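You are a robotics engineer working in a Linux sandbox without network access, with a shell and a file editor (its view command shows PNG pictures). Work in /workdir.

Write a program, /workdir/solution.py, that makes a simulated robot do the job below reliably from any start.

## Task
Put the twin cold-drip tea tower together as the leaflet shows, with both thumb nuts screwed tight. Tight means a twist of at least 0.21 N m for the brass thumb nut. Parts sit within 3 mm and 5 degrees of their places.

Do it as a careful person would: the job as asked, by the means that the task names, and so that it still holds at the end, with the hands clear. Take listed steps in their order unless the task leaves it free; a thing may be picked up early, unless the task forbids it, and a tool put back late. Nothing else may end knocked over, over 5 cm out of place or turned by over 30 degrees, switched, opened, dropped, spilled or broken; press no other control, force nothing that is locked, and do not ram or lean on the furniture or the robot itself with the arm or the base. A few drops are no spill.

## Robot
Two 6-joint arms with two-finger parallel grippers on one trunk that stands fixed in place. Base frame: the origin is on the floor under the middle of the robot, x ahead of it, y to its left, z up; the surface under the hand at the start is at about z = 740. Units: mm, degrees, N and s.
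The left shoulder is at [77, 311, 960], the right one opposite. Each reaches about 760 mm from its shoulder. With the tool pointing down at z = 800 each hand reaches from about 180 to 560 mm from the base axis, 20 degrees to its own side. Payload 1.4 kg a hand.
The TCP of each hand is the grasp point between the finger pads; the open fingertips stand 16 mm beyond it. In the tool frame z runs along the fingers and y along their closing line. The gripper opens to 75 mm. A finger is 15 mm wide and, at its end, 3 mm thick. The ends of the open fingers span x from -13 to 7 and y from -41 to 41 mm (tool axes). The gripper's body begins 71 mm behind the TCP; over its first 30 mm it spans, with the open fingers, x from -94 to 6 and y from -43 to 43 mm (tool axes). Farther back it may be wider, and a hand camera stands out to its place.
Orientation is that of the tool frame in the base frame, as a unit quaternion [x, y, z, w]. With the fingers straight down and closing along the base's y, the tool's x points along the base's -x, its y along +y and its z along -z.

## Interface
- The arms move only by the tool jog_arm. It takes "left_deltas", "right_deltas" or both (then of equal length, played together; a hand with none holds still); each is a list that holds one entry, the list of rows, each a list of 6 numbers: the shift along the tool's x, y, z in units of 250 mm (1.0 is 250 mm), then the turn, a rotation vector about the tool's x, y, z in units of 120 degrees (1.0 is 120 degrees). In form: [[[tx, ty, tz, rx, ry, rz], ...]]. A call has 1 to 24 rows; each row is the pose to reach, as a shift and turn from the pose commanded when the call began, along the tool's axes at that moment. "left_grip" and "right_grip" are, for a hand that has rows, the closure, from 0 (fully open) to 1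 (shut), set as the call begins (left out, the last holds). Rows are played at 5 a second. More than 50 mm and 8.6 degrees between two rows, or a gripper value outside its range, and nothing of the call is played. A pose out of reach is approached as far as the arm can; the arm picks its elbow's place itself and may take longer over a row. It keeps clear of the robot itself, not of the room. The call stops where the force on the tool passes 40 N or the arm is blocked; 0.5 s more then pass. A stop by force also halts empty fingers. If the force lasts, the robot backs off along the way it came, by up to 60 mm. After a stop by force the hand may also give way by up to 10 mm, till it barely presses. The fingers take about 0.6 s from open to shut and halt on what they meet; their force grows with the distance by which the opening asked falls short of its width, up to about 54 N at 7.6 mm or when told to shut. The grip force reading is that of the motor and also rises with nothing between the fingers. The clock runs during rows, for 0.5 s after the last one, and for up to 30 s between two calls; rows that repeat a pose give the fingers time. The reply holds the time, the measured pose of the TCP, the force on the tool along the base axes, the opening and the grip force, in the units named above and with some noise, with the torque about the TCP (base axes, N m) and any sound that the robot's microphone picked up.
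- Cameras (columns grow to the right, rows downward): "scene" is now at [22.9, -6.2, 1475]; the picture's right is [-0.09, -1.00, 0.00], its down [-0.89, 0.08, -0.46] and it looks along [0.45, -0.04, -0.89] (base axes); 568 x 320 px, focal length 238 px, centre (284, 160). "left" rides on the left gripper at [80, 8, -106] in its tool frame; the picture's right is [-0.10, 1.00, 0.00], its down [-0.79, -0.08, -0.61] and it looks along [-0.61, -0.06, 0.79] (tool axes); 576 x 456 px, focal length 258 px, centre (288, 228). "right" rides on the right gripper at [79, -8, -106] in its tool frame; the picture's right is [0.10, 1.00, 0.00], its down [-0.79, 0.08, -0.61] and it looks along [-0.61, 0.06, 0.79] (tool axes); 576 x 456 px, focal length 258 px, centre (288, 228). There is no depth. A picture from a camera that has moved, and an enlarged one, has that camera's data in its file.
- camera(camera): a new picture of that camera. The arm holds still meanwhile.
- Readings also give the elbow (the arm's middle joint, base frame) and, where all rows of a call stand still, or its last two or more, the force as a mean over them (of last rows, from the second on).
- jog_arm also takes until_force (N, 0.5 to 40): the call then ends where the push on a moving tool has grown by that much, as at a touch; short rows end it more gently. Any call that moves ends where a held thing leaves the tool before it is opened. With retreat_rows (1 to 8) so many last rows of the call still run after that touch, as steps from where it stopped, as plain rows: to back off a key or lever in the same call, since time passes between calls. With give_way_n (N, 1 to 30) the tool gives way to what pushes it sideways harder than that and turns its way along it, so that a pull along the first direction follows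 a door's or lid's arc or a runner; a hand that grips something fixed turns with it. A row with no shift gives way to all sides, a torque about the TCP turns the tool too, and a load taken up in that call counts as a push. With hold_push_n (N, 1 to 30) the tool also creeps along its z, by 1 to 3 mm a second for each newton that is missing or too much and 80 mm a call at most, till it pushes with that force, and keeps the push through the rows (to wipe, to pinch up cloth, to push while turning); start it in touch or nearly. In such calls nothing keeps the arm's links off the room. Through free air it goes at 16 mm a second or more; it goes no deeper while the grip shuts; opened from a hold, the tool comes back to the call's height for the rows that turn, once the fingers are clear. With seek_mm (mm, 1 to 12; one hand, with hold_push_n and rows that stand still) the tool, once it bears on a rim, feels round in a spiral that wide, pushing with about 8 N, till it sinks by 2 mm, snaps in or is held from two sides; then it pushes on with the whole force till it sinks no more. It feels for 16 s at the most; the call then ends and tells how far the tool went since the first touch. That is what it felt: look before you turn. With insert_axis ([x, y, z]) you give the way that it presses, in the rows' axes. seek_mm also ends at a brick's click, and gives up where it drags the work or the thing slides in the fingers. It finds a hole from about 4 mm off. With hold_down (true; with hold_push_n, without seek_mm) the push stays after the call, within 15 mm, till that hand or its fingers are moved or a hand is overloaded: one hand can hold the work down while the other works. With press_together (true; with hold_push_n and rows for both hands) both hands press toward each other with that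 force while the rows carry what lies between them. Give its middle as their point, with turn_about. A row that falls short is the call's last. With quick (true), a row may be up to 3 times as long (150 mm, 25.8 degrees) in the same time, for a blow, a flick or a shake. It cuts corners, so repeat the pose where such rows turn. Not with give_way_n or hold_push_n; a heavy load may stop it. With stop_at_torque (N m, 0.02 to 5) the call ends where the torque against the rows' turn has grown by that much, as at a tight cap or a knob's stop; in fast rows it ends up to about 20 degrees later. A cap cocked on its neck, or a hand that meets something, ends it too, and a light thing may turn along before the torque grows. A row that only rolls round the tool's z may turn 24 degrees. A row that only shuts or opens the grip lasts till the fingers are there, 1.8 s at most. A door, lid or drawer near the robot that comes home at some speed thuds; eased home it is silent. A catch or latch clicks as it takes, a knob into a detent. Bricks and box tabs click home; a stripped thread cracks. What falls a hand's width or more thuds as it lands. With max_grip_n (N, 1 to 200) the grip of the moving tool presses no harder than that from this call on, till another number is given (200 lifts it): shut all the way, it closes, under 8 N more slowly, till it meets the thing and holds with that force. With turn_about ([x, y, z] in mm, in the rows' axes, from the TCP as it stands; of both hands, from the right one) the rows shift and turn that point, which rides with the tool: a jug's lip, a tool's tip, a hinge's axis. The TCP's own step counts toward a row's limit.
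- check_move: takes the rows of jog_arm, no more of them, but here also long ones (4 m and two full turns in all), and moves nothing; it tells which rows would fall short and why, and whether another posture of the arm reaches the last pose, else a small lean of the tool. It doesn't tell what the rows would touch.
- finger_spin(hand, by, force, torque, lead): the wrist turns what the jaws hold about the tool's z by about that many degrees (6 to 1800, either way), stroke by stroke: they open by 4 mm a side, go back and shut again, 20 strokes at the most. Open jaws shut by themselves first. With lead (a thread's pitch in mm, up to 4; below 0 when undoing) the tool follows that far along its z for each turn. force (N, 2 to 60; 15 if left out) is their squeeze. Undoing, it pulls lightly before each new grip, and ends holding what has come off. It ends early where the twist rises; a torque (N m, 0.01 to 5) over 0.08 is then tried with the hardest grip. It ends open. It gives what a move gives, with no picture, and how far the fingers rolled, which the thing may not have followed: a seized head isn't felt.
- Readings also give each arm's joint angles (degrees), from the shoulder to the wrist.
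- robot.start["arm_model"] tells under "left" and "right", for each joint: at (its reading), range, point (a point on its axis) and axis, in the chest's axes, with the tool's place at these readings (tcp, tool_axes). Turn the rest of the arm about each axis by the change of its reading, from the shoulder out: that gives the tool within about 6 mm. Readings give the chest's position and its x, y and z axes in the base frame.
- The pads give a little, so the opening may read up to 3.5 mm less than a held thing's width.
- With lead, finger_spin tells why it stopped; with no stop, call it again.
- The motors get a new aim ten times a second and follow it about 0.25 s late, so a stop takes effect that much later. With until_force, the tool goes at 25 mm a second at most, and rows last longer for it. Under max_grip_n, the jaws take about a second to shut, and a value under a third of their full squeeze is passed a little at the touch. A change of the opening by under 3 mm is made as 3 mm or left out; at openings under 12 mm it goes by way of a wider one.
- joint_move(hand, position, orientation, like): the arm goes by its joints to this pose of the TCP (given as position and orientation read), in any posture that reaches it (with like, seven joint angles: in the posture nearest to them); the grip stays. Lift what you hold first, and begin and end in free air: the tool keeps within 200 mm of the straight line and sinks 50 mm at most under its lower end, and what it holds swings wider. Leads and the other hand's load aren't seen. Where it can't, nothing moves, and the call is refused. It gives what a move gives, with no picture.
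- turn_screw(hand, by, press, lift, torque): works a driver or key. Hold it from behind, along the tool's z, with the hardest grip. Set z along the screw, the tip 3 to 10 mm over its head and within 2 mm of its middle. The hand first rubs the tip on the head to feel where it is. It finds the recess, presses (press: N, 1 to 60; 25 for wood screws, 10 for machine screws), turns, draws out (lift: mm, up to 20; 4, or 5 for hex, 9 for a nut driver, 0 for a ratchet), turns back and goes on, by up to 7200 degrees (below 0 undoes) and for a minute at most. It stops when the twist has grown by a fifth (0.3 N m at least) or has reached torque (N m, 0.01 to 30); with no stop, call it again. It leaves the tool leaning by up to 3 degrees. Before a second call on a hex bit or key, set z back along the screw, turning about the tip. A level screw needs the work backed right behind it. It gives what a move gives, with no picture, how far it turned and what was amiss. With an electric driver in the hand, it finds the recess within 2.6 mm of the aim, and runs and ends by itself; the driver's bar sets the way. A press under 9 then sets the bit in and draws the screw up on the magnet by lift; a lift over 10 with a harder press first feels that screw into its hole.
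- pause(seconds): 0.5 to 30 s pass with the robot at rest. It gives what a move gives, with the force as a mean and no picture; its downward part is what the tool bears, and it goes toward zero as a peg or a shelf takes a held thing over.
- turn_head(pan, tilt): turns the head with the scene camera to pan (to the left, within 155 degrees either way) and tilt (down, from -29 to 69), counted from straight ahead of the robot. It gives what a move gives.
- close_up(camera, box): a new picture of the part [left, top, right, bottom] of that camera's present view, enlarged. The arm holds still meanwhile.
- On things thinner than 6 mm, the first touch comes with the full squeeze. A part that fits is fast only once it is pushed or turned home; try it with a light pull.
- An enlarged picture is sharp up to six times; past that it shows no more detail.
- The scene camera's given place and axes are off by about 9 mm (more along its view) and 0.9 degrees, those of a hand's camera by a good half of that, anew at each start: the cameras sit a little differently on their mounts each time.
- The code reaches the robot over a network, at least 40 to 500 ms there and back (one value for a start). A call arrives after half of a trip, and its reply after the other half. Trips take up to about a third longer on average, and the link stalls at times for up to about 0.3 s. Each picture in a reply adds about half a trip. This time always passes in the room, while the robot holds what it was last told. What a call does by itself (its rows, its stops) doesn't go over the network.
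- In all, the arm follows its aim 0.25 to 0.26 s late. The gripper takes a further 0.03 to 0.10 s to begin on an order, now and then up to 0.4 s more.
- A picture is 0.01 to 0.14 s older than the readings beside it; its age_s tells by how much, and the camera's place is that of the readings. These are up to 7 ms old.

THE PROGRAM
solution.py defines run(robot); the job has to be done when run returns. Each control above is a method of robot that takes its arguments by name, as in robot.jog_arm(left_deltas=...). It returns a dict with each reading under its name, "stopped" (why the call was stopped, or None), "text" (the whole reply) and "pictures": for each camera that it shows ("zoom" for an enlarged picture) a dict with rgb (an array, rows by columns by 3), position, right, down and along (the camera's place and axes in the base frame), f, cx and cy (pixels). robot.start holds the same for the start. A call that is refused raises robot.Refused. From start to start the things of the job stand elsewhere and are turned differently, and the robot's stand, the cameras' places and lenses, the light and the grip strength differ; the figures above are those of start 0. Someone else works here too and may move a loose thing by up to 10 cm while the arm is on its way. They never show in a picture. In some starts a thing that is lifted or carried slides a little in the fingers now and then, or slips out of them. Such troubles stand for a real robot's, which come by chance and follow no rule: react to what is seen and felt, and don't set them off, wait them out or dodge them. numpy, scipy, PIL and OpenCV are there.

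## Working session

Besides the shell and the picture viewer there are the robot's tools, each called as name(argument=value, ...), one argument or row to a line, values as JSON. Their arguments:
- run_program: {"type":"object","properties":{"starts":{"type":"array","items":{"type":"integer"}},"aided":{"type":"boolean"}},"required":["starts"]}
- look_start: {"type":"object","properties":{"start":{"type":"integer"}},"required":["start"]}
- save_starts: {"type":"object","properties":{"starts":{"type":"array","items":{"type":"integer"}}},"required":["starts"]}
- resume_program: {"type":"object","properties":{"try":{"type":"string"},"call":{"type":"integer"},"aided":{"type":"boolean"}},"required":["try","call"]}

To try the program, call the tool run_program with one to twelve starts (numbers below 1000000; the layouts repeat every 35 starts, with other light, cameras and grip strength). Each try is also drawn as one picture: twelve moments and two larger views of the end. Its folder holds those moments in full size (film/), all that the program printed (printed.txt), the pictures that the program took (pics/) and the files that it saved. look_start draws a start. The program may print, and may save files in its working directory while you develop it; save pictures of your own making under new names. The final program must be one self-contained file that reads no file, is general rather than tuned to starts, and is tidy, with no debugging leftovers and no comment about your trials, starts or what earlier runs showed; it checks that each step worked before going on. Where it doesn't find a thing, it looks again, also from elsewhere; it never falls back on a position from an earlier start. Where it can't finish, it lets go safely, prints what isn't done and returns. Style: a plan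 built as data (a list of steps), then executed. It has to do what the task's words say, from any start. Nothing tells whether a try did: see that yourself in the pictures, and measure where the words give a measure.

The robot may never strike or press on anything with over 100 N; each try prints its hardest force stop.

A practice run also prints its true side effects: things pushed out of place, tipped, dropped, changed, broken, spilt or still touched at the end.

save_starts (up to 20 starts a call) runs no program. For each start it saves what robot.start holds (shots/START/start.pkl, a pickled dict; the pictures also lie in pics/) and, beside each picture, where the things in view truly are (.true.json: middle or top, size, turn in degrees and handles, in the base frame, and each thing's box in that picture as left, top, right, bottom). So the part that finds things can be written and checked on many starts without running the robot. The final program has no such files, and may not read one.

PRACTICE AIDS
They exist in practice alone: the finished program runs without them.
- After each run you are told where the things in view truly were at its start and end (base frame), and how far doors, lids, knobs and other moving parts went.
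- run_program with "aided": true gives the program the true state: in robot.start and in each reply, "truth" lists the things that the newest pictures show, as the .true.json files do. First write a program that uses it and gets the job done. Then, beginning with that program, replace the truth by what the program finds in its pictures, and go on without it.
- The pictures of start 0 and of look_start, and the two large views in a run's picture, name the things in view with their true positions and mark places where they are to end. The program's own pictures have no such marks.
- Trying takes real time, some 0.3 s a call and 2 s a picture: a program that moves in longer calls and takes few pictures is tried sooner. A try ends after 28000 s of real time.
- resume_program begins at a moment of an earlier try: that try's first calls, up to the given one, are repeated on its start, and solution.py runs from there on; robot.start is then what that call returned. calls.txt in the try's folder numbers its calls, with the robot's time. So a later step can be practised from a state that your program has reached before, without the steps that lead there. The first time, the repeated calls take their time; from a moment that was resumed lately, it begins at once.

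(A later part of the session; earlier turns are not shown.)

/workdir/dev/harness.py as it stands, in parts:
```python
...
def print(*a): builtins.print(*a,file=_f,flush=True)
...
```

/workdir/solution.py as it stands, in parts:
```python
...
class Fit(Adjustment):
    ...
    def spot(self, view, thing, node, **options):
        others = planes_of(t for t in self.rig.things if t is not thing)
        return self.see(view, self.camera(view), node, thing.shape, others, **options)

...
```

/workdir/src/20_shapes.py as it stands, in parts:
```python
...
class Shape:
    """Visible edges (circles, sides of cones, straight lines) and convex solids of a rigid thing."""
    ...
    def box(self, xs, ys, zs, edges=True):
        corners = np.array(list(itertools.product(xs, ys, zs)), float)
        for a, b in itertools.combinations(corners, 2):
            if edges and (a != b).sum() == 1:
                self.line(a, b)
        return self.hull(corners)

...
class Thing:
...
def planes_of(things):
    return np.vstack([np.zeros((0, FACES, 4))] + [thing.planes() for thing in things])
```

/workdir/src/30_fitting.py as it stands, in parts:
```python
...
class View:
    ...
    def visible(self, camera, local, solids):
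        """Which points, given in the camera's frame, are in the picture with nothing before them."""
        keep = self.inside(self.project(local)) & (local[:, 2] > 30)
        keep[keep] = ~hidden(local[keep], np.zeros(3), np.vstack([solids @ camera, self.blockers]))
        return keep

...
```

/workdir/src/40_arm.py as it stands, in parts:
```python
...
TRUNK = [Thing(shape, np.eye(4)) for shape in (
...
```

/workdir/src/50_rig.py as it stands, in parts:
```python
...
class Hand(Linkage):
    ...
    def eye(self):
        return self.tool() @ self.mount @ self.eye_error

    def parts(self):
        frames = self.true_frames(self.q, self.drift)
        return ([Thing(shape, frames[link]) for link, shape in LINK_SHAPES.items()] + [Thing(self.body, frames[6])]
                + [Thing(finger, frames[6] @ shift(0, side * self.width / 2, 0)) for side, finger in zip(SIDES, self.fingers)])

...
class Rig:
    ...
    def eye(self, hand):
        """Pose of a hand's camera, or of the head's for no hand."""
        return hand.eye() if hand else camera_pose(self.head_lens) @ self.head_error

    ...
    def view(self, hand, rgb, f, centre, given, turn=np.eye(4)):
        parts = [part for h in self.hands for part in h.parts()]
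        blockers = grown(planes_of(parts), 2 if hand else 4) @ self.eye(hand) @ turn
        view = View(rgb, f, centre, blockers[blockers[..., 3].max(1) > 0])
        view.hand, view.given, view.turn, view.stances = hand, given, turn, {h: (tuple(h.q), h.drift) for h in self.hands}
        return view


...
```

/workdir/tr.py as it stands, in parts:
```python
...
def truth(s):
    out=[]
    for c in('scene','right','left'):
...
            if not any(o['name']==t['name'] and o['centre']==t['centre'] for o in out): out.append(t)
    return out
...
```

```bash
cd /workdir && cat src/40_arm.py src/50_rig.py
```

```text
# ---------------------------------------------------------------------------- the arms

LIMITS = np.array([[-148, -88, 24, -88, 6, -118], [173, 118, 175, 88, 174, 118]]) * DEG
AXES = (2, 1, 1, 1, 2, 0)
STRAIGHT = np.array([0, 0, 90, 0, 90, 0]) * DEG
FLANGE = shift(166.3, 0, -44) @ spin(1, 90 * DEG)
MASSES = np.array([0, 1.47, 0.98, 0.47, 0.4, 0.7])
MASS_CENTRES = np.array([(0, 0, 0), (0, 0, 132), (122, 0, 54), (55, 0, 0), (35, 0, 0), (80, 0, 0)])
FLEX = np.array([0, 0.04, 0.08, 0.2, 0.5, 0]) * DEG
SLOP = np.array([0, 0.05, 0, 0.08, 0.05, 0]) * DEG
PLAY = np.array([0.115, 0, 0, 0, 0, 0]) * DEG


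class Linkage:
    """Kinematics of one arm as its motors count, and the calibrated way from there to the true pose."""

    def __init__(self, side):
        self.links = pose(at=[(60, 300 * side, 960), (20, 0, 0), (0, 0, 264), (245, 0, 60), (74, 0, 0), (0, 0, 0)])
        self.side, self.signs = side, np.array([-side, 1, 1, 1, side, -side])
        self.trunk, self.offsets, self.flex = np.eye(4), np.zeros(6), FLEX.copy()

    def steps(self, q):
        angles = (q - STRAIGHT) * self.signs
        return [self.links[j] @ spin(AXES[j], angles[..., j]) for j in range(6)]

    def frames(self, q):
        """Poses of the six links and the tool."""
        return np.stack(list(itertools.accumulate(self.steps(q) + [FLANGE], np.matmul)), -3)

    def forward(self, q):
        return self.frames(q)[..., 6, :, :]

    def backward(self, T):
        """Joint angles for tool poses; not a number where a pose is out of reach."""
        wrist = (T @ inverse(FLANGE))
        x, y, z = np.moveaxis(wrist[..., :3, 3] - self.links[0, :3, 3], -1, 0)
        azimuth = np.arctan2(y, x)
        M = spin(2, -azimuth) @ wrist
        pitch = np.arctan2(-M[..., 2, 0], M[..., 0, 0])
        yaw, roll = np.arcsin(np.clip(M[..., 1, 0], -1, 1)), np.arctan2(-M[..., 1, 2], M[..., 1, 1])
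        out, up = np.hypot(x, y) - 20 - 74 * np.cos(pitch), z + 74 * np.sin(pitch)
        upper, fore, span = 264, np.hypot(245, 60), np.hypot(out, up)
        with np.errstate(invalid="ignore", divide="ignore"):
            shoulder = np.arctan2(out, up) - np.arccos((upper ** 2 + span ** 2 - fore ** 2) / (2 * upper * span))
            elbow = np.pi + np.arctan2(60, 245) - np.arccos((upper ** 2 + fore ** 2 - span ** 2) / (2 * upper * fore))
        return np.stack([-self.side * azimuth, shoulder, elbow, pitch - shoulder - elbow + np.pi / 2,
                         np.pi / 2 + self.side * yaw, -self.side * roll], -1)

    def weight_torques(self, q):
        frames = self.frames(q)[..., :6, :3, :]
        centres = (frames @ np.c_[MASS_CENTRES, np.ones(6)][..., None])[..., 0]
        beyond = np.triu(np.ones((6, 6))) * MASSES
        levers = beyond @ centres - beyond.sum(1)[:, None] * frames[..., 3]
        axes = (frames[..., :3] @ np.eye(3)[list(AXES)][..., None])[..., 0] * self.signs[:, None]
        return (axes * np.cross(levers, -9.81e-3 * UP)).sum(-1)

    def true_angles(self, q, drift=0):
        torques = self.weight_torques(q)
        return q + self.offsets + self.flex * torques + SLOP * np.tanh(torques / 0.05) - PLAY * drift

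    def true_frames(self, q, drift=0):
        return self.trunk @ self.frames(self.true_angles(q, drift))

    def angles_for(self, T):
        """The motor angles that bring the tool truly to these poses."""
        wanted = self.backward(inverse(self.trunk) @ T)
        return 2 * wanted - self.offsets - self.true_angles(wanted - self.offsets)


def leeway(q):
    """Degrees to the nearest joint limit."""
    return np.nan_to_num(np.minimum(q - LIMITS[0], LIMITS[1] - q).min(-1) / DEG, nan=-99)


def finger_shape(side):
    """A finger in the tool frame with the gripper shut. Sections are (z, least x, most x, thickness)."""
    sections = [(16, -8, 5, 3), (-12, -26, 5, 9), (-40, -58, 4, 20), (-58, -92, 4, 32), (-71, -92, 4, 32)]
    shape = Shape()
    for pair in zip(sections, sections[1:]):
        shape.hull(np.array([(x, side * y, z) for z, x0, x1, thick in pair for x in (x0, x1) for y in (0, thick)], float))
    return shape


def hand_shape(side):
    eye = np.array([80, 8 * side, -106])
    cube = np.array(list(itertools.product((-1, 1), repeat=3)), float)
    shape = Shape().box((-94, 6), (-43, 43), (-90, -71)).box((-88, -14), (-30, 30), (-150, -90))
    shape.hull(apply(moved(spin(1, -38 * DEG), eye), 12 * cube - (0, 0, 13)))
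    return shape.box((-14, 80), np.array([-6, 6]) + eye[1], (-122, -110))


LINK_SHAPES = {
    1: Shape().box((-40, 40), (-45, 45), (-30, 300)),
    2: Shape().box((-35, 270), (-42, 42), (20, 98)),
    3: Shape().box((-30, 105), (-35, 35), (-35, 75)),
    4: Shape().box((-35, 40), (-32, 32), (-32, 32)),
}
TRUNK = [Thing(shape, np.eye(4)) for shape in (
    Shape().box((-200, 162), (-402, 402), (870, 895)), Shape().box((-60, 45), (-50, 50), (0, 1440)))]


# ---------------------------------------------------------------------------- hands and cameras

FULL_WIDTH = 75.0
PARKED = np.array([-100, -10, 105, 80, 90, 0]) * DEG
ROW_SHIFT, ROW_TURN = 44.0, 7.8 * DEG


class Trouble(Exception):
    """Something did not work as meant."""


class Blocked(Trouble):
    """A move was stopped."""


def camera_pose(picture):
    u, _, v = np.linalg.svd(np.transpose([picture["right"], picture["down"], picture["along"]]))
    return pose(u @ v, picture["position"])


class Hand(Linkage):
    """One arm: what its motors read, what they were last told, and what it holds."""

    def __init__(self, name, start):
        super().__init__(1 if name == "left" else -1)
        self.name, self.q, self.aim, self.drift, self.held, self.grip = name, None, None, 0, None, None
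        self.note(start)
        self.aim, self.in_step = self.q, False
        self.lens, self.eye_error = start["pictures"][name], np.eye(4)
        self.mount = inverse(self.forward(self.q)) @ camera_pose(self.lens)
        self.body, self.fingers = hand_shape(self.side), [finger_shape(side) for side in SIDES]
        self.finger_skins = [finger.skin(8) for finger in self.fingers]
        self.skins = [(link, shape.skin(32), 14) for link, shape in LINK_SHAPES.items()] + [(6, self.body.skin(15), 4)]

    def note(self, reply):
        T = pose(Rotation.from_quat(reply[self.name + "_orientation"]).as_matrix(), reply[self.name + "_position"])
        q = self.backward(T)
        if np.isnan(q).any():
            q = np.delete(reply[self.name + "_joint angles"], 2) * DEG
        if self.q is not None and abs(q[0] - self.q[0]) > 0.06 * DEG:
            self.drift = np.sign(self.aim[0] - q[0])
        self.q, self.width = q, reply[self.name + "_width"]

    def tool(self):
        return self.true_frames(self.q, self.drift)[6]

    def eye(self):
        return self.tool() @ self.mount @ self.eye_error

    def parts(self):
        frames = self.true_frames(self.q, self.drift)
        return ([Thing(shape, frames[link]) for link, shape in LINK_SHAPES.items()] + [Thing(self.body, frames[6])]
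                + [Thing(finger, frames[6] @ shift(0, side * self.width / 2, 0)) for side, finger in zip(SIDES, self.fingers)])

    def points(self, q, width, load=None):
        """Points on the arm's surface at each posture, and the extra room that each is to be given."""
        frames = self.true_frames(q).astype(np.float32)
        skins = self.skins + [(6, skin + (0, side * width / 2, 0), 0) for side, skin in zip(SIDES, self.finger_skins)]
        if load is not None:
            skins = skins + [(6, load, 0)]
        points = np.concatenate([apply(frames[:, link], skin).astype(np.float32) for link, skin, _ in skins], 1)
        return points, np.concatenate([np.full(len(skin), room, np.float32) for _, skin, room in skins])


def clearance(points, extra, things, enough=30):
    """For each set of points, its least distance from the things and the table, up to what is enough."""
    gaps = np.minimum(points[..., 2] - TABLE - extra, enough)
    flat, flat_gaps, flat_extra = points.reshape(-1, 3), gaps.reshape(-1), np.tile(extra, len(points))
    x, y, z = np.ascontiguousarray(flat.T)
    for thing in things:
        corners = thing.corners()
        low, high = corners.min(0) - enough - 14, corners.max(0) + enough + 14
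        near = np.flatnonzero((z < high[2]) & (y > low[1]) & (y < high[1]) & (x > low[0]) & (x < high[0]))
        if len(near):
            planes, local = thing.planes().astype(np.float32), flat[near].T
            depth = np.min([(solid[:, :3] @ local + solid[:, 3:]).max(0) for solid in planes], 0)
            flat_gaps[near] = np.minimum(flat_gaps[near], depth - flat_extra[near])
    return gaps.min(1)


class Rig:
    """The robot's controls, in calibrated terms, and the things known to be around it."""

    def __init__(self, robot):
        self.robot, self.things, self.random = robot, [], np.random.default_rng(0)
        self.hands = [Hand(name, robot.start) for name in ("left", "right")]
        self.head_lens, self.head_error = robot.start["pictures"]["scene"], np.eye(4)

    def call(self, control, **arguments):
        try:
            reply = getattr(self.robot, control)(**arguments)
        except self.robot.Refused as refusal:
            raise Trouble(f"{control} was refused: {refusal}") from None
        if "left_position" in reply:
            for hand in self.hands:
                hand.note(reply)
                if hand.held:
                    hand.held.T = hand.tool() @ hand.grip
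        return reply

    def play(self, hand, postures, opening=None, **options):
        """Plays one row for each posture. The opening, in mm, is set as the first row begins."""
        for first in range(0, len(postures), 24):
            part = np.array(postures[first:first + 24])
            steps = inverse(hand.forward(hand.aim)) @ hand.forward(part)
            rows = np.c_[steps[:, :3, 3] / 250, Rotation.from_matrix(steps[:, :3, :3]).as_rotvec() / (120 * DEG)]
            if opening is not None:
                options[hand.name + "_grip"] = float(np.clip(1 - opening / FULL_WIDTH, 0, 1))
            before, hand.aim = hand.aim, part[-1]
            try:
                reply = self.call("jog_arm", **{hand.name + "_deltas": [rows.tolist()]}, **options)
            except Trouble:
                hand.aim = before
                raise
            if reply["stopped"]:
                hand.aim, hand.in_step = hand.q, False
                raise Blocked(reply["stopped"])
        return reply

    def catch_up(self, hand, q):
        """Gives the arm a known aim close by, after a stop has left its aim unknown."""
        T, hand.aim = hand.forward(q), q
        self.call("joint_move", hand=hand.name, position=T[:3, 3].tolist(),
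                  orientation=Rotation.from_matrix(T[:3, :3]).as_quat().tolist())
        hand.in_step = True

    def rows_along(self, hand, way):
        """Postures for rows that follow a dense way and ease off at both of its ends."""
        poses = hand.forward(way)
        steps = inverse(poses[:-1]) @ poses[1:]
        effort = np.maximum(np.linalg.norm(steps[:, :3, 3], axis=1) / ROW_SHIFT,
                            Rotation.from_matrix(steps[:, :3, :3]).magnitude() / ROW_TURN)
        effort = np.r_[0, np.cumsum(np.maximum(effort, np.abs(np.diff(way, axis=0)).max(1) / (12 * DEG)) + 1e-9)]
        count = int(effort[-1]) + 3
        speeds = np.minimum(1, 0.35 * np.minimum(np.arange(count) + 1, count - np.arange(count)))
        marks = np.cumsum(speeds) / speeds.sum() * effort[-1]
        return np.transpose([np.interp(marks, effort, angles) for angles in way.T])

    def swing(self, hand, corners, opening=None):
        """Moves through the postures, straight in joint angles."""
        corners = [hand.aim] + list(corners)
        legs = [self.rows_along(hand, np.linspace(a, b, 30)) for a, b in zip(corners, corners[1:])]
        return self.play(hand, np.vstack(legs), opening)

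    def obstacles(self, hand, but=()):
        other = self.hands[hand is self.hands[0]]
        return [t for t in self.things if t is not hand.held and t not in but] + TRUNK + other.parts()

    def room(self, hand, q, width, obstacles, load=None, enough=30):
        """Clearance at each posture; far below zero where a posture is beyond the joints' range."""
        gaps, good = np.full(len(q), -99.0), np.flatnonzero(leeway(q) > 0)
        for first in range(0, len(good), 200):
            chunk = good[first:first + 200]
            gaps[chunk] = clearance(*hand.points(q[chunk], width, load), obstacles, enough)
        return gaps

    def route(self, hand, goal, width, margin=30):
        """Postures that lead to the goal with room to spare; near a tight end less room will do."""
        obstacles = self.obstacles(hand)
        load = apply(hand.grip, hand.held.shape.skin(12)) if hand.held else None
        ends = np.clip([hand.aim, goal], LIMITS[0] + 1e-3, LIMITS[1] - 1e-3)
        end_rooms, end_places = self.room(hand, ends, width, obstacles, load, margin), hand.forward(ends)[:, :3, 3]

        def free(a, b):
            way = np.linspace(a, b, int(np.abs(b - a).max() / (2 * DEG)) + 3)
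            away = np.linalg.norm(hand.forward(way)[:, None, :3, 3] - end_places, axis=2)
            needed = np.minimum((end_rooms - 2 + 0.25 * np.maximum(away - 20, 0)).min(1), margin - 1)
            return all((self.room(hand, way[k::4], width, obstacles, load, margin) >= needed[k::4]).all() for k in (2, 0, 1, 3))

        if free(*ends):
            return [goal]
        tools = hand.true_frames(ends)[:, 6]
        offsets = [[0, 0, up] - back * T[:3, 2] for T in tools for up in (0, 50, 110, 180, 260) for back in (0, 50, 110)]
        vias = np.vstack([hand.angles_for(moved(np.repeat(tools, 15, 0), offsets)),
                          ends.mean(0) + self.random.normal(size=(150, 6)) * (np.abs(ends[1] - ends[0]) / 2 + 25 * DEG), [PARKED]])
        nodes = np.vstack([ends, vias[self.room(hand, vias, width, obstacles, load, margin) >= min(margin - 1, end_rooms.min())]])
        lengths = np.abs((nodes[:, None] - nodes) * (1.3, 1.3, 1, 0.8, 0.7, 0.6)).max(2) + 0.25
        lengths[0, 1] = lengths[1, 0] = np.inf
        proven = set()
        for _ in range(250):
            before = dijkstra(lengths, indices=1, return_predecessors=True)[1]
            if before[0] < 0:
                break
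            chain = [0]
            while chain[-1] != 1:
                chain.append(before[chain[-1]])
            for a, b in zip(chain, chain[1:]):
                if (a, b) not in proven and not free(nodes[a], nodes[b]):
                    lengths[a, b] = lengths[b, a] = np.inf
                    break
                proven.add((a, b))
            else:
                return list(nodes[chain[1:-1]]) + [goal]
        if margin > 12:
            return self.route(hand, goal, width, margin / 2)
        raise Trouble(f"no free way for the {hand.name} arm")

    def travel(self, hand, goal, opening=None, margin=30):
        if np.abs(goal - hand.aim).max() > 0.1 * DEG or opening is not None:
            self.swing(hand, self.route(hand, goal, max(hand.width, opening or 0), margin), opening)
        if not hand.in_step:
            self.catch_up(hand, goal)

    def turn_head(self, pan, tilt):
        self.call("turn_head", pan=pan, tilt=tilt)
        self.head_lens = self.call("camera", camera="scene")["pictures"]["scene"]

    def eye(self, hand):
        """Pose of a hand's camera, or of the head's for no hand."""
        return hand.eye() if hand else camera_pose(self.head_lens) @ self.head_error

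    def pixels(self, hand, points):
        lens, local = hand.lens if hand else self.head_lens, apply(inverse(self.eye(hand)), points)
        return local[:, :2] / np.maximum(local[:, 2:], 1) * lens["f"] + (lens["cx"], lens["cy"])

    def snap(self, hand, box):
        return self.call("close_up", camera=hand.name if hand else "scene", box=[int(v) for v in box])["pictures"]["zoom"]

    def look(self, hand, points=None, border=8):
        """A view from a hand's camera or the head's, enlarged so that the points fill it."""
        size = np.array((hand.lens if hand else self.head_lens)["rgb"].shape[1::-1])
        pixels = np.array([(0, 0), size]) if points is None else np.clip(self.pixels(hand, points), 0, size)
        span = size * np.clip(((np.ptp(pixels, axis=0) + 2 * border) / size).max(), 1 / 6, 1)
        low = np.clip((pixels.min(0) + pixels.max(0) - span) / 2, 0, size - span)
        picture = self.snap(hand, np.r_[low, low + span].round())
        return self.view(hand, picture["rgb"], picture["f"], (picture["cx"], picture["cy"]), camera_pose(picture))

    def view(self, hand, rgb, f, centre, given, turn=np.eye(4)):
        parts = [part for h in self.hands for part in h.parts()]
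        blockers = grown(planes_of(parts), 2 if hand else 4) @ self.eye(hand) @ turn
        view = View(rgb, f, centre, blockers[blockers[..., 3].max(1) > 0])
        view.hand, view.given, view.turn, view.stances = hand, given, turn, {h: (tuple(h.q), h.drift) for h in self.hands}
        return view


class Fit(Adjustment):
    """An adjustment whose cameras ride on the robot, before or after its calibration."""

    def __init__(self, rig, calibrated=True):
        super().__init__()
        self.rig, self.tools, self.cameras, self.arms = rig, {}, {}, {}
        self.head = self.node(np.eye(4), spread(0.6, 0.05) if calibrated else spread((7, 7, 11), 0.8))
        for hand in rig.hands:
            root = self.node(hand.trunk @ hand.links[0], spread(0.3, 0.02) if calibrated else spread((12, 4, 4), (0.3, 0.7, 0)))
            eye = self.node(hand.eye_error, spread(0.35, 0.05) if calibrated else spread(2.8, 0.45))
            joints = np.full(6, 0.04) if calibrated else np.array([1.0, 0.4, 0.8, 2.8, 1.5, 1.9])
            self.arms[hand] = root, eye, self.unknowns(6), self.unknowns(6), joints * DEG, FLEX * (0 if calibrated else 0.3)

    def tool(self, hand, view):
        key = hand, view.stances[hand]
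        if key not in self.tools:
            root, _, offsets, flexes, offset_sigmas, flex_sigmas = self.arms[hand]
            q, noise = np.array(key[1][0]), self.unknowns(6)
            node, torques = Node(root, inverse(hand.links[0])), hand.weight_torques(q)
            for j, step in enumerate(hand.steps(hand.true_angles(q, key[1][1]))):
                basis = np.outer(np.eye(6)[3 + AXES[j]] * hand.signs[j], [offset_sigmas[j], flex_sigmas[j] * torques[j], 0.06 * DEG])
                node = Node(node, step, np.array([offsets[j], flexes[j], noise[j]]), basis)
            self.tools[key] = Node(node, FLANGE)
        return self.tools[key]

    def camera(self, view):
        if view not in self.cameras:
            if view.hand:
                mount = Node(self.tool(view.hand, view), inverse(view.hand.forward(np.array(view.stances[view.hand][0]))) @ view.given)
                error = self.arms[view.hand][1]
                node = Node(mount, error.step, error.columns, error.basis)
            else:
                node = Node(None, view.given @ self.rig.head_error, self.head.columns, self.head.basis)
            self.cameras[view] = Node(node, view.turn)
        return self.cameras[view]

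    def spot(self, view, thing, node, **options):
        others = planes_of(t for t in self.rig.things + TRUNK if t is not thing)
        return self.see(view, self.camera(view), node, thing.shape, others, **options)

    def adopt(self):
        """Makes the estimate the robot's calibration."""
        self.rig.head_error = self.rig.head_error @ self.pose(self.head)
        for hand, (root, eye, offsets, flexes, offset_sigmas, flex_sigmas) in self.arms.items():
            hand.trunk, hand.eye_error = self.pose(root) @ inverse(hand.links[0]), self.pose(eye)
            hand.offsets, hand.flex = hand.offsets + offset_sigmas * self.x[offsets], hand.flex + flex_sigmas * self.x[flexes]
```

```bash
cd /workdir && cat src/60_survey.py dev/harness.py dev/x1.py dev/maps.py dev/t_find.py dev/viz.py build.py
```

```text
# ---------------------------------------------------------------------------- finding things

FIELD = (110, 900), (-760, 680)
MAP_STEP = 1.2

# Logarithms of red and of blue over green, against the table's, and how far each may stray.
TINTS = {
    "base": (0.18, 0.19, 0.08, 0.10), "shelf": (0.38, 0.00, 0.16, 0.22), "spacer": (0.34, -0.85, 0.16, 0.45),
    "flask": (0.06, 0.08, 0.08, 0.09), "chamber": (0.85, -1.10, 0.35, 0.80), "filter": (0.17, 0.17, 0.08, 0.10),
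    "tank": (-0.37, 0.47, 0.28, 0.22), "lid": (0.50, -0.13, 0.22, 0.28), "needle": (1.30, -0.25, 0.55, 0.50),
    "nut": (0.55, -1.30, 0.22, 0.75), "caddy": (0.45, -0.70, 0.20, 0.50), "rack": (0.42, -0.45, 0.14, 0.30),
    "leaflet": (0.19, 0.13, 0.08, 0.10),
}
# The headings, in degrees, at which the things that are not round are looked for.
HEADINGS = {"base": (0, 180), "shelf": (0, 180), "rack": (0, 180), "caddy": (-180, 0), "leaflet": (-130, -50)}
CADDY_PLACES = ([("spacer", x, 0, 8) for x in (-90, -30, 30, 90)] + [("nut", x, 60, 80) for x in (-90, -30)]
                + [("needle", x, 60, 3) for x in (30, 90)])


def overhead(rig, xs=FIELD[0], ys=FIELD[1], zoom=3.0):
    """The head's view of a part of the table, put together from close-ups and turned to look straight down."""
    eye, size = rig.eye(None), np.array(rig.head_lens["rgb"].shape[1::-1])
    down = pose([[0, -1, 0], [-1, 0, 0], [0, 0, -1]], eye[:3, 3])
    f = (eye[2, 3] - TABLE) / MAP_STEP
    corners = np.array(list(itertools.product(xs, ys, [TABLE])))
    local = apply(inverse(down), corners)[:, :2] / MAP_STEP
    centre, extent = -local.min(0), np.ptp(local, axis=0).astype(int)
    rays = (inverse(eye) @ down)[:3, :3] @ np.array([[1, 0, 0.5 - centre[0]], [0, 1, 0.5 - centre[1]], [0, 0, f]])
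    pixels = np.clip(rig.pixels(None, corners), 0, size)
    low, high, span = pixels.min(0), pixels.max(0), np.round(size / zoom)
    starts = [np.clip(np.linspace(a, b - s, int(np.ceil((b - a - 2) / (s - 2)))) if b - a > s else [(a + b - s) / 2], 0, n - s)
              for a, b, s, n in zip(low, high, span, size)]
    rgb = np.zeros((extent[1], extent[0], 3), np.uint8)
    for corner in itertools.product(*starts):
        tile = rig.snap(None, np.r_[np.floor(corner), np.floor(corner) + span])
        lens = np.array([[tile["f"], 0, tile["cx"] - 0.5], [0, tile["f"], tile["cy"] - 0.5], [0, 0, 1]])
        cv2.warpPerspective(np.ascontiguousarray(tile["rgb"]), lens @ rays, tuple(extent), rgb,
                            cv2.INTER_LINEAR | cv2.WARP_INVERSE_MAP, cv2.BORDER_TRANSPARENT)
    return rig.view(None, rgb, f, centre, camera_pose(rig.head_lens), inverse(eye) @ down)


def clear_the_view(rig):
    """Parks both arms before anything is known about the table, high above whatever stands on it."""
    for hand in rig.hands:
        lifted = hand.q - np.array([0, 22, 0, 0, 0, 0]) * DEG
        rig.catch_up(hand, hand.q)
        rig.swing(hand, [lifted, np.r_[min(lifted[0], -35 * DEG), lifted[1:]], PARKED], FULL_WIDTH)
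    rig.turn_head(-5, 59)


def resting_poses(kind, toppled):
    """The ways in which a thing may rest on the table with its middle over the origin."""
    shape = SHAPES[kind]
    if kind in HEADINGS:
        turns = spin(2, np.arange(*HEADINGS[kind], 3) * DEG)
    elif toppled:
        tilts = {"tank": (55, 72, 90), "chamber": (55, 72, 90), "filter": (100,), "needle": (85,), "nut": (90,)}.get(kind, (90,))
        turns = [spin(2, a * DEG) @ spin(1, tilt * DEG) for tilt in tilts for a in range(0, 360, 12)]
        turns += [spin(1, np.pi)] * (kind in ("lid", "flask", "tank", "chamber"))
    else:
        turns = [np.eye(4)]
    lift = 9 if kind == "shelf" else 0
    return [moved(T, np.r_[-apply(T, shape.centre())[:2], TABLE + lift - apply(T, np.vstack(shape.corners))[:, 2].min()]) for T in turns]


def standing(T):
    return T[2, 2] > np.cos(12 * DEG)


def loose_node(fit, thing, reach):
    """A node for a thing at rest whose place is known to within about the reach."""
    middle, upright = thing.centre(), standing(thing.T)
    if thing.kind == "shelf":
        doubts = spread((reach, reach, 5), (5, 3, reach / 2))
    elif thing.kind in HEADINGS:
        doubts = spread((reach, reach, 0), (0, 0, reach / 2))
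    elif upright:
        doubts = spread((reach, reach, 3 if thing.kind in ("tank", "chamber") else 0.5), (0.7, 0.7, 0))
    else:
        doubts = spread((reach, reach, 2.5), 1.5 * reach)
    about = pose(spin(2, heading(thing.T))[:3, :3], middle)
    return Node(fit.node(about, doubts), inverse(about) @ thing.T)


def scan(rig, view, kind, poses, region):
    """Tries the poses all over a region of the table; gives those that look most like the thing, best first."""
    shape, camera, others = SHAPES[kind], rig.eye(view.hand) @ view.turn, planes_of(rig.things)
    back, big = inverse(camera), kind in HEADINGS
    step = 8 if big else 3.5
    spots = np.stack(np.meshgrid(np.arange(*region[0], step), np.arange(*region[1], step), 0), -1).reshape(-1, 3)
    ground = apply(back, spots[::max(1, len(spots) // 1500)] + TABLE * UP)
    ground = ground[view.visible(camera, ground, np.vstack([others, planes_of(TRUNK)]))]
    if len(ground) < 20:
        return []
    wanted = view.table_tint(view.project(ground)) + TINTS[kind][:2]

    def likeness(local):
        return 1 / (1 + (((view.tints(view.project(local)) - wanted) / TINTS[kind][2:]) ** 2).sum(-1) ** 2)

    middles = apply(back, spots + apply(poses[0], shape.core()).mean(0))
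    near = np.array([(0, 0, 0), (1, 0, 0), (-1, 0, 0), (0, 1, 0), (0, -1, 0)]) * (25 if big else 9)
    keep = view.inside(view.project(middles), -15) & (np.max([likeness(middles + d) for d in near], 0) > 0.5)
    spots, found = spots[keep], []
    offsets = (spots @ camera[:3, :3]).astype(np.float32)[:, None]
    cell_size = (0.3 if big else 0.16) * np.median(np.linalg.norm(ground, axis=1))
    cells = np.floor(spots[:, :2] / cell_size) @ (1, 1000)
    colours = np.array([likeness(apply(back @ T, shape.core()[:16]).astype(np.float32) + offsets).mean(1) for T in poses])
    ranked = sorted(((colours[k, cells == cell].max(), k, cell) for k in range(len(poses)) for cell in np.unique(cells)), reverse=True)
    solids = np.vstack([others, planes_of(TRUNK)])
    for best, k, cell in ranked[:400]:
        if best < 0.3:
            break
        members = np.flatnonzero((cells == cell) & (colours[k] > 0.55 * best))
        middle = spots[members].mean(0)
        T = moved(poses[k], middle)
        points, normals, _, scale = view.outline(camera, shape, T, solids[:0], 14 if big else 7)
        if len(points) >= 10:
            local = apply(back @ T, points).astype(np.float32) + offsets[members] - (middle @ camera[:3, :3]).astype(np.float32)
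            blur = min((0, 1.2, 2.5, 5), key=lambda b: abs(b - 0.4 * step * scale))
            scores = view.match(view.project(local), normals, blur) * (0.4 + 0.6 * colours[k, members])
            for _ in range(2):
                at = spots[members[scores.argmax()]]
                found.append((scores.max(), moved(poses[k], at)))
                scores[np.linalg.norm(spots[members] - at, axis=1) < 30] = 0
    return sorted(found, key=lambda entry: -entry[0])


def overlaps(thing, others):
    inner = apply(thing.T, thing.shape.core())
    return any(((other.planes() @ np.c_[inner, np.ones(len(inner))].T).max(1).min(0) < -1).mean() > 0.1 for other in others)


def find(rig, view, kind, count, region=FIELD, toppled=False, calibrated=True):
    """Adds up to count things of a kind that the view shows and that are not known yet."""
    poses = resting_poses(kind, False) + (resting_poses(kind, True) if toppled else [])
    fitted, tried = [], []
    for score, T in scan(rig, view, kind, poses, region):
        thing = Thing(SHAPES[kind], T, kind)
        if len(tried) >= 4 * count + 2 or score < 0.06:
            break
        if sum(np.linalg.norm(thing.centre() - centre) < 30 for centre in tried) < 3 and not overlaps(thing, rig.things):
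            tried.append(thing.centre())
            fit = Fit(rig, calibrated)
            node = loose_node(fit, thing, 5)
            sighting = fit.spot(view, thing, node, least=0.5)
            thing.T = fit.pose(node)
            if sighting.used:
                fitted.append((sighting.quality + score, thing))
            print("   ", kind, thing.centre(), round(np.degrees(np.arccos(min(1,thing.T[2,2])))), "%.2f %.2f" % (score, sighting.quality), sighting.count) if DEBUG else 0
    added = []
    for _, thing in sorted(fitted, key=lambda entry: -entry[0]):
        if len(added) < count and not overlaps(thing, rig.things):
            added.append(thing)
            rig.things.append(thing)
    return added
DEBUG=False
import pickle,time,os,builtins,sys,traceback
sys.path[:0]=['/workdir/dev','/workdir']
np.set_printoptions(precision=2,suppress=True,linewidth=200)
_f=open('out.txt','w');T0=time.time();cv2.setNumThreads(1)
def print(*a): builtins.print(*a,file=_f,flush=True)
class Spy:
    def __init__(s,robot): s.r=robot;s.start=robot.start;s.Refused=robot.Refused;s.log=[('start',{},s.strip(robot.start))]
    def strip(s,r):
        d=dict(r); d['pictures']={k:{a:b for a,b in v.items() if a!='rgb'} for k,v in r.get('pictures',{}).items()}; return d
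    def __getattr__(s,name):
        def f(**kw):
            r=getattr(s.r,name)(**kw);s.log.append((name,kw,s.strip(r)))
            if r.get('stopped'): print('   STOP',len(s.log)-1,name,r['stopped'])
            return r
        return f
    def save(s): pickle.dump(s.log,open('log.pkl','wb'))
def run(robot):
    spy=Spy(robot);rig=Rig(spy)
    try:
        clear_the_view(rig);v=overhead(rig);cv2.imwrite('map.png',v.rgb[:,:,::-1])
        pickle.dump(dict(f=v.f,centre=v.centre+.5,given=v.given,turn=v.turn),open('map.pkl','wb'));print(time.time()-T0,len(spy.log))
    finally: spy.save()
import sys,pickle,time,glob;sys.path[:0]=['/workdir/dev','/workdir']
from sol import *
import sol
from viz import *
from tr import truth
np.set_printoptions(precision=2,suppress=True,linewidth=170)
RUNS=sorted(glob.glob('/workdir/runs/01[01]_start*'))
def offline(run):
    s=int(run.split('start')[1]);log=pickle.load(open(run+'/log.pkl','rb'));st=pickle.load(open(f'/workdir/shots/{s%35}/start.pkl','rb'))
    class R: start=st
    rig=Rig(R);r=[x[2] for x in log if 'left_position' in x[2]][-1]
    for h in rig.hands: h.note(r)
    rig.head_lens=dict([x[2] for x in log if x[0]=='camera'][-1]['pictures']['scene'],rgb=st['pictures']['scene']['rgb']);m=pickle.load(open(run+'/map.pkl','rb'))
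    mk=lambda: rig.view(None,cv2.imread(run+'/map.png')[:,:,::-1].copy(),m['f'],m['centre'],m['given'],m['turn'])
    return s,rig,mk
def true_things(s):
    out=[]
    for t in truth(s%35):
        k=t['name'].split()[-1]
        if t['tilt']==0: out.append(Thing(SHAPES[k],shift(*t['centre'][:2],t['foot_top_z'][0])@spin(2,t['yaw']*DEG),k))
    sp=[t for t in out if t.kind=='spacer'];C=pose(sp[0].T[:3,:3],np.mean([t.T[:3,3] for t in sp],0)-8*UP)
    if len(sp)==4: out+=[Thing(SHAPES['caddy'],C,'caddy')]+[Thing(SHAPES['nut'],C@shift(x,60,80),'nut') for x in(-90,-30)]
    return out
def truth_calibrate(rig,mk,s):
    v=mk();rig.things=true_things(s);f=Fit(rig,False)
    for t in sorted(rig.things,key=lambda t:t.kind!='base'): f.spot(v,t,f.node(t.T,spread((.4,.4,0),(0,0,.4))))
    f.polish();f.adopt();return f
if __name__=='__main__':
  C={}
  for run in RUNS:
    s,rig,mk=offline(run);f=truth_calibrate(rig,mk,s);v=mk();cam=rig.eye(None)@v.turn
    L=np.log(v.smooth()+4);g=(L[...,1]-L[...,0]>.1)&(L[...,1]>L[...,2]);tab=np.median(L[g],0);L=L-tab;L=np.dstack([L[...,0]-L[...,1],L[...,2]-L[...,1],L[...,1]])
    print(s,'head',twist_of(rig.head_error)/[1,1,1,DEG,DEG,DEG],'tab',np.exp(tab),'grain %.2f'%v.grain,' '.join('%.2f'%g.quality for g in f.sightings))
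    C.setdefault('table',[]).append(L[g][::500])
    for t in rig.things:
        big=max(t.shape.corners,key=lambda c:ConvexHull(c).volume);P=big.mean(0)+.7*(Shape().hull(big).skin(np.ptp(big,axis=0).max()/5)-big.mean(0)) if len(big)<10 else big.mean(0)+(big-big.mean(0))*np.random.rand(len(big),1)*.8
        px=v.project(apply(inverse(cam)@t.T,P));px=px[v.inside(px)].round().astype(int);C.setdefault(t.kind,[]).append(L[px[:,1],px[:,0]])
    if s==0:
        for k,b in dict(rack=(660,330,880,365),leaflet=(400,100,650,140)).items(): C[k]=[L[b[1]:b[3],b[0]:b[2]].reshape(-1,3)]
  for k,c in C.items(): c=np.vstack(c);print(k,*np.percentile(c,[10,50,90],axis=0).T)
from maps import *
sol.DEBUG='-v' in sys.argv
ims=[]
for run in RUNS:
    if len(sys.argv)>2 and run.split('start')[1] not in sys.argv: continue
    s,rig,mk=offline(run);v=mk();t0=time.time();tt=[]
    for k,n in(('base',1),('leaflet',1),('caddy',1),('rack',1),('shelf',2)):
        a=find(rig,v,k,n,calibrated=False);tt.append(time.time()-t0)
        if k=='caddy' and a: rig.things+=[Thing(SHAPES[k],a[0].T@shift(*p),k) for k,*p in CADDY_PLACES]
    big=[t for t in rig.things if t.kind in('leaflet','rack')];first=list(rig.things)
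    truth_calibrate(rig,mk,s);TT=rig.things;v=mk();rig.things=[t for t in TT if t.kind in('base','shelf','caddy','spacer')];rig.things+=big;t0=time.time()
    err=[(t.kind,int(min([np.linalg.norm(t.centre()-u.centre()) for u in first if u.kind==t.kind]+[999]))) for t in TT if t.kind in('base','shelf','caddy')]
    f=Fit(rig)
    for t in big: n=loose_node(f,t,15);f.spot(v,t,n);t.T=f.pose(n)
    for k in('tank','chamber','lid','filter','flask'): find(rig,v,k,2,toppled=k in('tank','chamber'));tt.append(time.time()-t0)
    err+=[(k,int(min([np.linalg.norm(np.array(t['centre'])-u.centre()) for u in rig.things if u.kind==k]+[999]))) for t in truth(s%35) if (k:=t['name'].split()[-1]) in('tank','chamber','lid','filter','flask')]
    print(s,len(first),len([t for t in rig.things if t.kind in('tank','chamber','lid','filter','flask')]),' '.join('%s%d'%(a[:2],b) for a,b in err),np.array(tt).round(1))
    f=Fit(rig);ims.append(label(overlay(f,[f.spot(v,t,f.node(t.T),least=-1) for t in rig.things],.55),str(s)))
sheet(ims,W=1950)
import numpy as np,cv2
def overlay(adj,sightings,k=2,gain=1.0,crop=False):
    v=sightings[0].view
    I=cv2.resize(np.clip(255*(v.rgb/255.)**.8*gain,0,255).astype(np.uint8),None,fx=k,fy=k,interpolation=cv2.INTER_CUBIC);allp=[]
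    for s in sightings:
        if s.points is None or not len(s.points): continue
        px=adj.project(s)[0];allp.append(px)
        ok=np.abs(((s.targets-px)*s.normals).sum(1))<max(1,s.tolerance) if s.used and len(s.targets)==len(px) else np.zeros(len(px),bool)
        for p,o,c in zip((px+.5)*k-.5,ok,s.clear if s.used and len(s.clear)==len(px) else ok):
            cv2.circle(I,(int(p[0]*16),int(p[1]*16)),14,(0,255,0) if o and c>.4 else (255,0,255),-1,cv2.LINE_AA,4)
    if crop and allp:
        P=np.vstack(allp)*k;lo=np.maximum(P.min(0)-25,0).astype(int);hi=(P.max(0)+25).astype(int);I=I[lo[1]:hi[1],lo[0]:hi[0]]
    return np.ascontiguousarray(I)
def label(I,t):
    cv2.putText(I,t,(3,13),0,.45,(0,0,0),3);cv2.putText(I,t,(3,13),0,.45,(255,255,0),1);return I
def sheet(ims,f='/tmp/a.png',W=1800):
    rows=[[]];w=0
    for i in ims:
        if w+i.shape[1]>W and rows[-1]: rows.append([]);w=0
        rows[-1].append(i);w+=i.shape[1]+3
    R=[np.hstack([np.pad(i,((0,max(j.shape[0] for j in r)-i.shape[0]+3),(0,3),(0,0))) for i in r]) for r in rows];w=max(r.shape[1] for r in R)
    cv2.imwrite(f,np.vstack([np.pad(r,((0,0),(0,w-r.shape[1]),(0,0))) for r in R])[:,:,::-1])
import glob,sys
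src=''.join(open(f).read() for f in sorted(glob.glob('/workdir/src/*.py')))
open('/workdir/dev/sol.py','w').write(src)
if len(sys.argv)>1:
    extra=''.join('\n\n'+open(f).read() for f in sys.argv[1:] if f!='final')
    open('/workdir/solution.py','w').write(src+extra)
```

View /workdir/runs/010_start0/map.png

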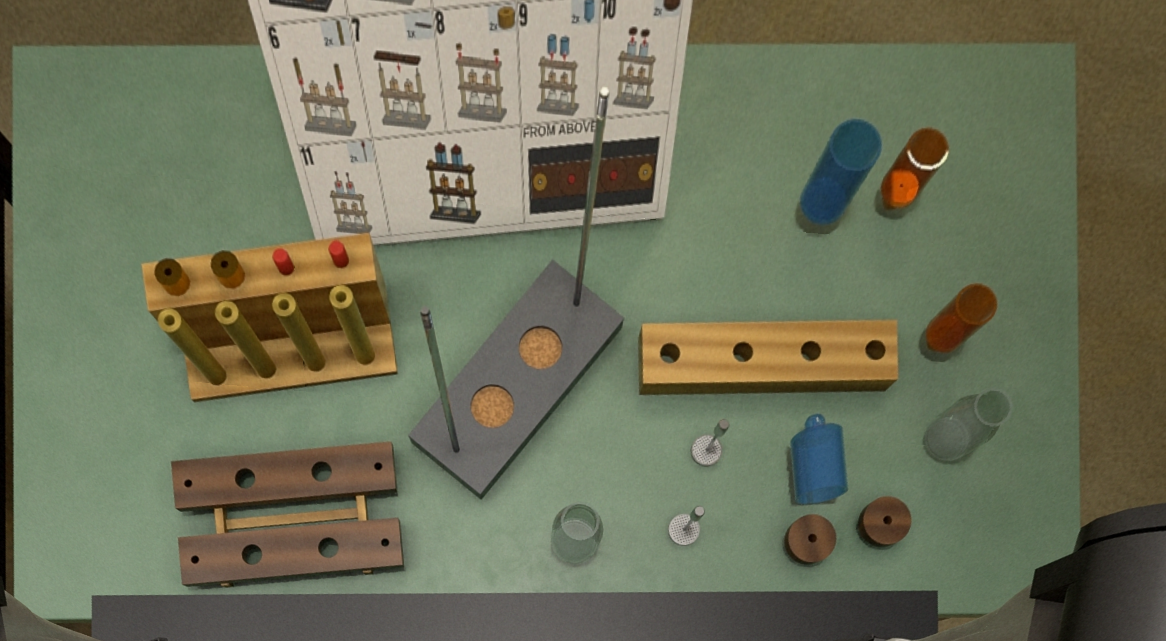

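```bash
cd /workdir && cat tr.py && ls runs/010_start0 runs/010_start0/film runs/006_start11 runs/006_start11/pics | head -120; python3 -c "
from tr import truth
for t in truth(0): print(t)
"; nproc; free -m
```

```text
import json,glob,pickle
def truth(s):
    out=[]
    for c in('scene','right','left'):
        for t in json.load(open(f'/workdir/shots/{s}/pics/000_{c}.true.json'))['things']:
            if not any(o['name']==t['name'] and o['centre']==t['centre'] for o in out): out.append(t)
    return out
if __name__=='__main__':
  for s in range(35):
    T=truth(s); st=pickle.load(open(f'/workdir/shots/{s}/start.pkl','rb'))
    print('---',s,len(T),st['chest position'],st['head pan, tilt'],st['left_position'],st['right_position'])
    d={}
    for t in T: d.setdefault(t['name'],[]).append(t)
    print('  '+' | '.join(n.split()[-1]+' '+' '.join('(%d,%d,%d;%d%s)'%(*t['centre'],t['yaw'],(' TILT%d'%t['tilt'] if t['tilt'] else '')) for t in L) for n,L in d.items() if 'spacer' not in n))
runs/006_start11:
calls.txt
film
film.png
log.pkl
out.txt
pics
printed.txt
solution.py

runs/006_start11/pics:
000_left.json
000_left.png
000_right.json
000_right.png
000_scene.json
000_scene.png
007_scene.json
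007_scene.png
010_zoom.json
010_zoom.png
012_zoom.json
012_zoom.png
015_zoom.json
015_zoom.png
017_zoom.json
017_zoom.png
020_zoom.json
020_zoom.png
022_zoom.json
022_zoom.png
025_zoom.json
025_zoom.png
027_zoom.json
027_zoom.png
030_zoom.json
030_zoom.png
033_zoom.json
033_zoom.png
036_zoom.json
036_zoom.png
038_zoom.json
038_zoom.png
043_zoom.json
043_zoom.png
045_zoom.json
045_zoom.png
048_zoom.json
048_zoom.png
050_zoom.json
050_zoom.png
053_zoom.json
053_zoom.png
055_zoom.json
055_zoom.png
058_zoom.json
058_zoom.png
060_zoom.json
060_zoom.png
063_zoom.json
063_zoom.png
065_zoom.json
065_zoom.png
068_zoom.json
068_zoom.png
073_zoom.json
073_zoom.png
075_zoom.json
075_zoom.png
078_zoom.json
078_zoom.png
080_zoom.json
080_zoom.png
083_zoom.json
083_zoom.png

runs/010_start0:
calls.txt
film
film.png
log.pkl
map.pkl
map.png
out.txt
pics
printed.txt
solution.py

runs/010_start0/film:
00_0s.png
01_0s.png
02_7s.png
03_7s.png
04_7s.png
05_13s.png
06_13s.png
07_15s.png
08_15s.png
09_15s.png
10_18s.png
11_18s.png
{'name': 'slate tower base', 'centre': [440.0, -2.0, 872.0], 'size': [270.0, 110.0, 264.0], 'yaw': -40.0, 'tilt': 0, 'foot_top_z': [740.0, 1004.0], 'box': [235, 75, 305, 189]}
{'name': 'walnut shelf', 'centre': [234.0, 265.0, 758.0], 'size': [260.0, 56.0, 12.0], 'yaw': -85.0, 'tilt': 0, 'foot_top_z': [752.0, 764.0], 'box': [144, 198, 233, 232]}
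{'name': 'walnut shelf', 'centre': [324.0, 273.0, 758.0], 'size': [260.0, 56.0, 12.0], 'yaw': -85.0, 'tilt': 0, 'foot_top_z': [752.0, 764.0], 'box': [146, 172, 230, 203]}
{'name': 'bamboo spacer', 'centre': [451.0, 358.0, 798.0], 'size': [24.0, 24.0, 100.0], 'yaw': -82.0, 'tilt': 0, 'foot_top_z': [748.0, 848.0], 'box': [151, 138, 172, 160]}
{'name': 'bamboo spacer', 'centre': [467.0, 239.0, 798.0], 'size': [24.0, 24.0, 100.0], 'yaw': -82.0, 'tilt': 0, 'foot_top_z': [748.0, 848.0], 'box': [190, 131, 207, 153]}
{'name': 'glass flask', 'centre': [250.0, -71.0, 779.0], 'size': [58.0, 58.0, 79.0], 'yaw': -9.0, 'tilt': 0, 'foot_top_z': [740.0, 819.0], 'box': [288, 186, 308, 209]}
{'name': 'amber leaf chamber', 'centre': [662.0, -458.0, 776.0], 'size': [46.0, 46.0, 72.0], 'yaw': -46.0, 'tilt': 0, 'foot_top_z': [740.0, 812.0], 'box': [375, 78, 392, 97]}
{'name': 'steel filter', 'centre': [360.0, -232.0, 774.0], 'size': [37.0, 37.0, 68.0], 'yaw': 120.0, 'tilt': 0, 'foot_top_z': [740.0, 808.0], 'box': [334, 156, 346, 171]}
{'name': 'blue water tank', 'centre': [647.0, -367.0, 786.0], 'size': [56.0, 56.0, 92.0], 'yaw': 55.0, 'tilt': 0, 'foot_top_z': [740.0, 832.0], 'box': [364, 79, 373, 97]}
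{'name': 'walnut lid', 'centre': [248.0, -352.0, 749.0], 'size': [57.0, 57.0, 19.0], 'yaw': 17.0, 'tilt': 0, 'foot_top_z': [740.0, 759.0], 'box': [374, 184, 394, 202]}
{'name': 'drip needle', 'centre': [526.0, 247.0, 790.0], 'size': [18.0, 18.0, 95.0], 'yaw': -82.0, 'tilt': 0, 'foot_top_z': [743.0, 838.0], 'box': [191, 119, 198, 126]}
{'name': 'bamboo spacer', 'centre': [459.0, 299.0, 798.0], 'size': [24.0, 24.0, 100.0], 'yaw': -82.0, 'tilt': 0, 'foot_top_z': [748.0, 848.0], 'box': [171, 134, 189, 156]}
{'name': 'bamboo spacer', 'centre': [474.0, 180.0, 798.0], 'size': [24.0, 24.0, 100.0], 'yaw': -82.0, 'tilt': 0, 'foot_top_z': [748.0, 848.0], 'box': [209, 127, 224, 149]}
{'name': 'glass flask', 'centre': [372.0, -522.0, 779.0], 'size': [58.0, 58.0, 79.0], 'yaw': 97.0, 'tilt': 0, 'foot_top_z': [740.0, 819.0], 'box': [412, 140, 433, 162]}
{'name': 'amber leaf chamber', 'centre': [489.0, -510.0, 776.0], 'size': [46.0, 46.0, 72.0], 'yaw': 68.0, 'tilt': 0, 'foot_top_z': [740.0, 812.0], 'box': [401, 113, 421, 131]}
{'name': 'steel filter', 'centre': [264.0, -204.0, 774.0], 'size': [37.0, 37.0, 68.0], 'yaw': 105.0, 'tilt': 0, 'foot_top_z': [740.0, 808.0], 'box': [331, 184, 343, 199]}
2
               total        used        free      shared  buff/cache   available
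Mem:            3984         292        3636          13         275        3692
Swap:              0           0           0
```

```bash
cd /workdir && python3 - <<'E'
import re
p='src/40_arm.py';s=open(p).read()
s=s.replace('''TRUNK = [Thing(shape, np.eye(4)) for shape in (
    Shape().box((-200, 162), (-402, 402), (870, 895)), Shape().box((-60, 45), (-50, 50), (0, 1440)))]''','''DECK = Thing(Shape().box((-200, 162), (-402, 402), (870, 895)), np.eye(4))
MAST = Thing(Shape().box((-60, 45), (-50, 50), (0, 1440)), np.eye(4))''')
open(p,'w').write(s)
p='src/50_rig.py';s=open(p).read()
s=s.replace("+ TRUNK + other.parts()","+ [DECK, MAST] + other.parts()")
s=s.replace("parts = [part for h in self.hands for part in h.parts()]","parts = [DECK] + [part for h in self.hands for part in h.parts()]")
s=s.replace("self.rig.things + TRUNK if","self.rig.things if")
open(p,'w').write(s)
p='src/60_survey.py';s=open(p).read()
s=s.replace("view.visible(camera, ground, np.vstack([others, planes_of(TRUNK)]))","view.visible(camera, ground, others)")
s=s.replace('''    spots, found = spots[keep], []
''','''    keep[keep] = np.any([view.visible(camera, middles[keep] + d, others) for d in near[1:]], 0)
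    spots, found = spots[keep], []
    if not keep.any():
        return []
''')
s=s.replace('''    solids = np.vstack([others, planes_of(TRUNK)])
''','').replace("solids[:0]","others[:0]")
s=s.replace("if len(tried) >= 4 * count + 2 or score < 0.06:","if len(tried) >= 4 * count + 2 or score < 0.3:")
open(p,'w').write(s)
p='dev/t_find.py';s=open(p).read()
s=s.replace("(('base',1),('leaflet',1),","(('leaflet',1),('base',1),")
open(p,'w').write(s)
E
export OPENBLAS_NUM_THREADS=1; python3 build.py && cd dev && time python3 t_find.py
```

```text
0 14 10 ba6 sh5 sh94 ca8 fl0 ch1 fi1 ta1 li0 fl0 ch3 fi0 [0.9 2.7 4.3 5.7 7.6 1.2 2.8 4.  5.4 6.9]
3 14 8 ba5 sh11 sh12 ca7 fl1 ch1 fi273 ta1 li111 fl1 ch1 fi1 [0.7 2.7 3.9 5.2 6.9 1.1 2.  3.3 4.8 6.3]
13 13 10 ba10 sh75 sh17 ca20 fl2 ch2 fi345 ta0 li0 fl1 ta1 li0 [0.7 2.2 3.5 4.3 5.8 0.8 2.5 3.9 5.8 7.4]
21 14 10 ba1 sh6 sh13 ca9 fl0 ch1 fi1 ta0 li0 fl0 ch1 fi0 [0.9 2.7 4.3 5.5 7.1 1.  2.2 3.5 5.1 6.6]
24 14 10 ba8 sh97 sh12 ca7 fl1 ch0 fi1 ta2 li1 fl0 ch2 fi1 ta1 [0.9 2.6 3.9 4.9 6.4 0.9 2.2 3.2 4.9 6.4]
27 14 10 ba22 sh34 ca29 fl2 ch3 fi0 ta0 li0 fl1 fi0 ta2 [0.9 2.7 4.2 5.6 7.3 1.3 2.1 3.5 4.6 5.8]
39 13 10 ba11 sh13 ca11 fl0 ch0 fi2 ta2 fl0 ch2 fi1 ta0 [0.6 2.  3.8 5.2 6.5 1.3 2.4 3.4 5.2 6.6]
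41 14 10 ba10 sh11 ca10 fl0 ch3 fi1 ta0 li0 fl2 ch3 fi1 [0.8 2.6 4.2 5.3 6.3 0.7 1.6 2.7 4.1 6.1]
45 14 10 ba2 sh9 sh97 ca9 fl2 ch1 fi2 li0 fl0 ch1 fi1 ta2 [0.7 2.  2.9 3.8 5.  1.2 2.6 3.7 4.9 6.7]
5 14 10 ba8 sh11 sh8 ca4 fl2 ch1 fi0 ta1 li0 fl1 ch1 fi0 [0.7 2.2 3.8 4.9 6.4 0.7 1.5 2.3 3.2 4.5]
55 14 10 ba8 sh9 sh12 ca14 fl1 ch2 fi2 ta2 li0 fl1 ch19 fi1 [0.5 1.6 2.6 3.4 4.4 0.8 2.1 3.1 4.2 5.5]
58 14 10 ba8 sh8 sh16 ca16 fl2 ch1 fi1 ta2 li0 fl0 ch1 fi1 [0.9 2.7 3.6 4.4 5.3 0.8 1.8 2.6 4.1 5.8]
61 14 10 ba25 sh21 sh22 ca24 fl1 ch0 fi0 ta6 li0 fl0 ch3 fi1 [0.6 1.8 2.7 3.5 4.3 0.6 1.4 2.1 3.1 4.2]
8 14 10 ba17 sh27 ca25 fl1 ch2 fi1 ta0 li0 fl0 ch1 fi0 [0.5 1.6 2.5 3.2 4.1 0.8 1.5 2.2 3.3 4.7]
real	3m5.817s
user	2m47.530s
sys	0m17.993s
```

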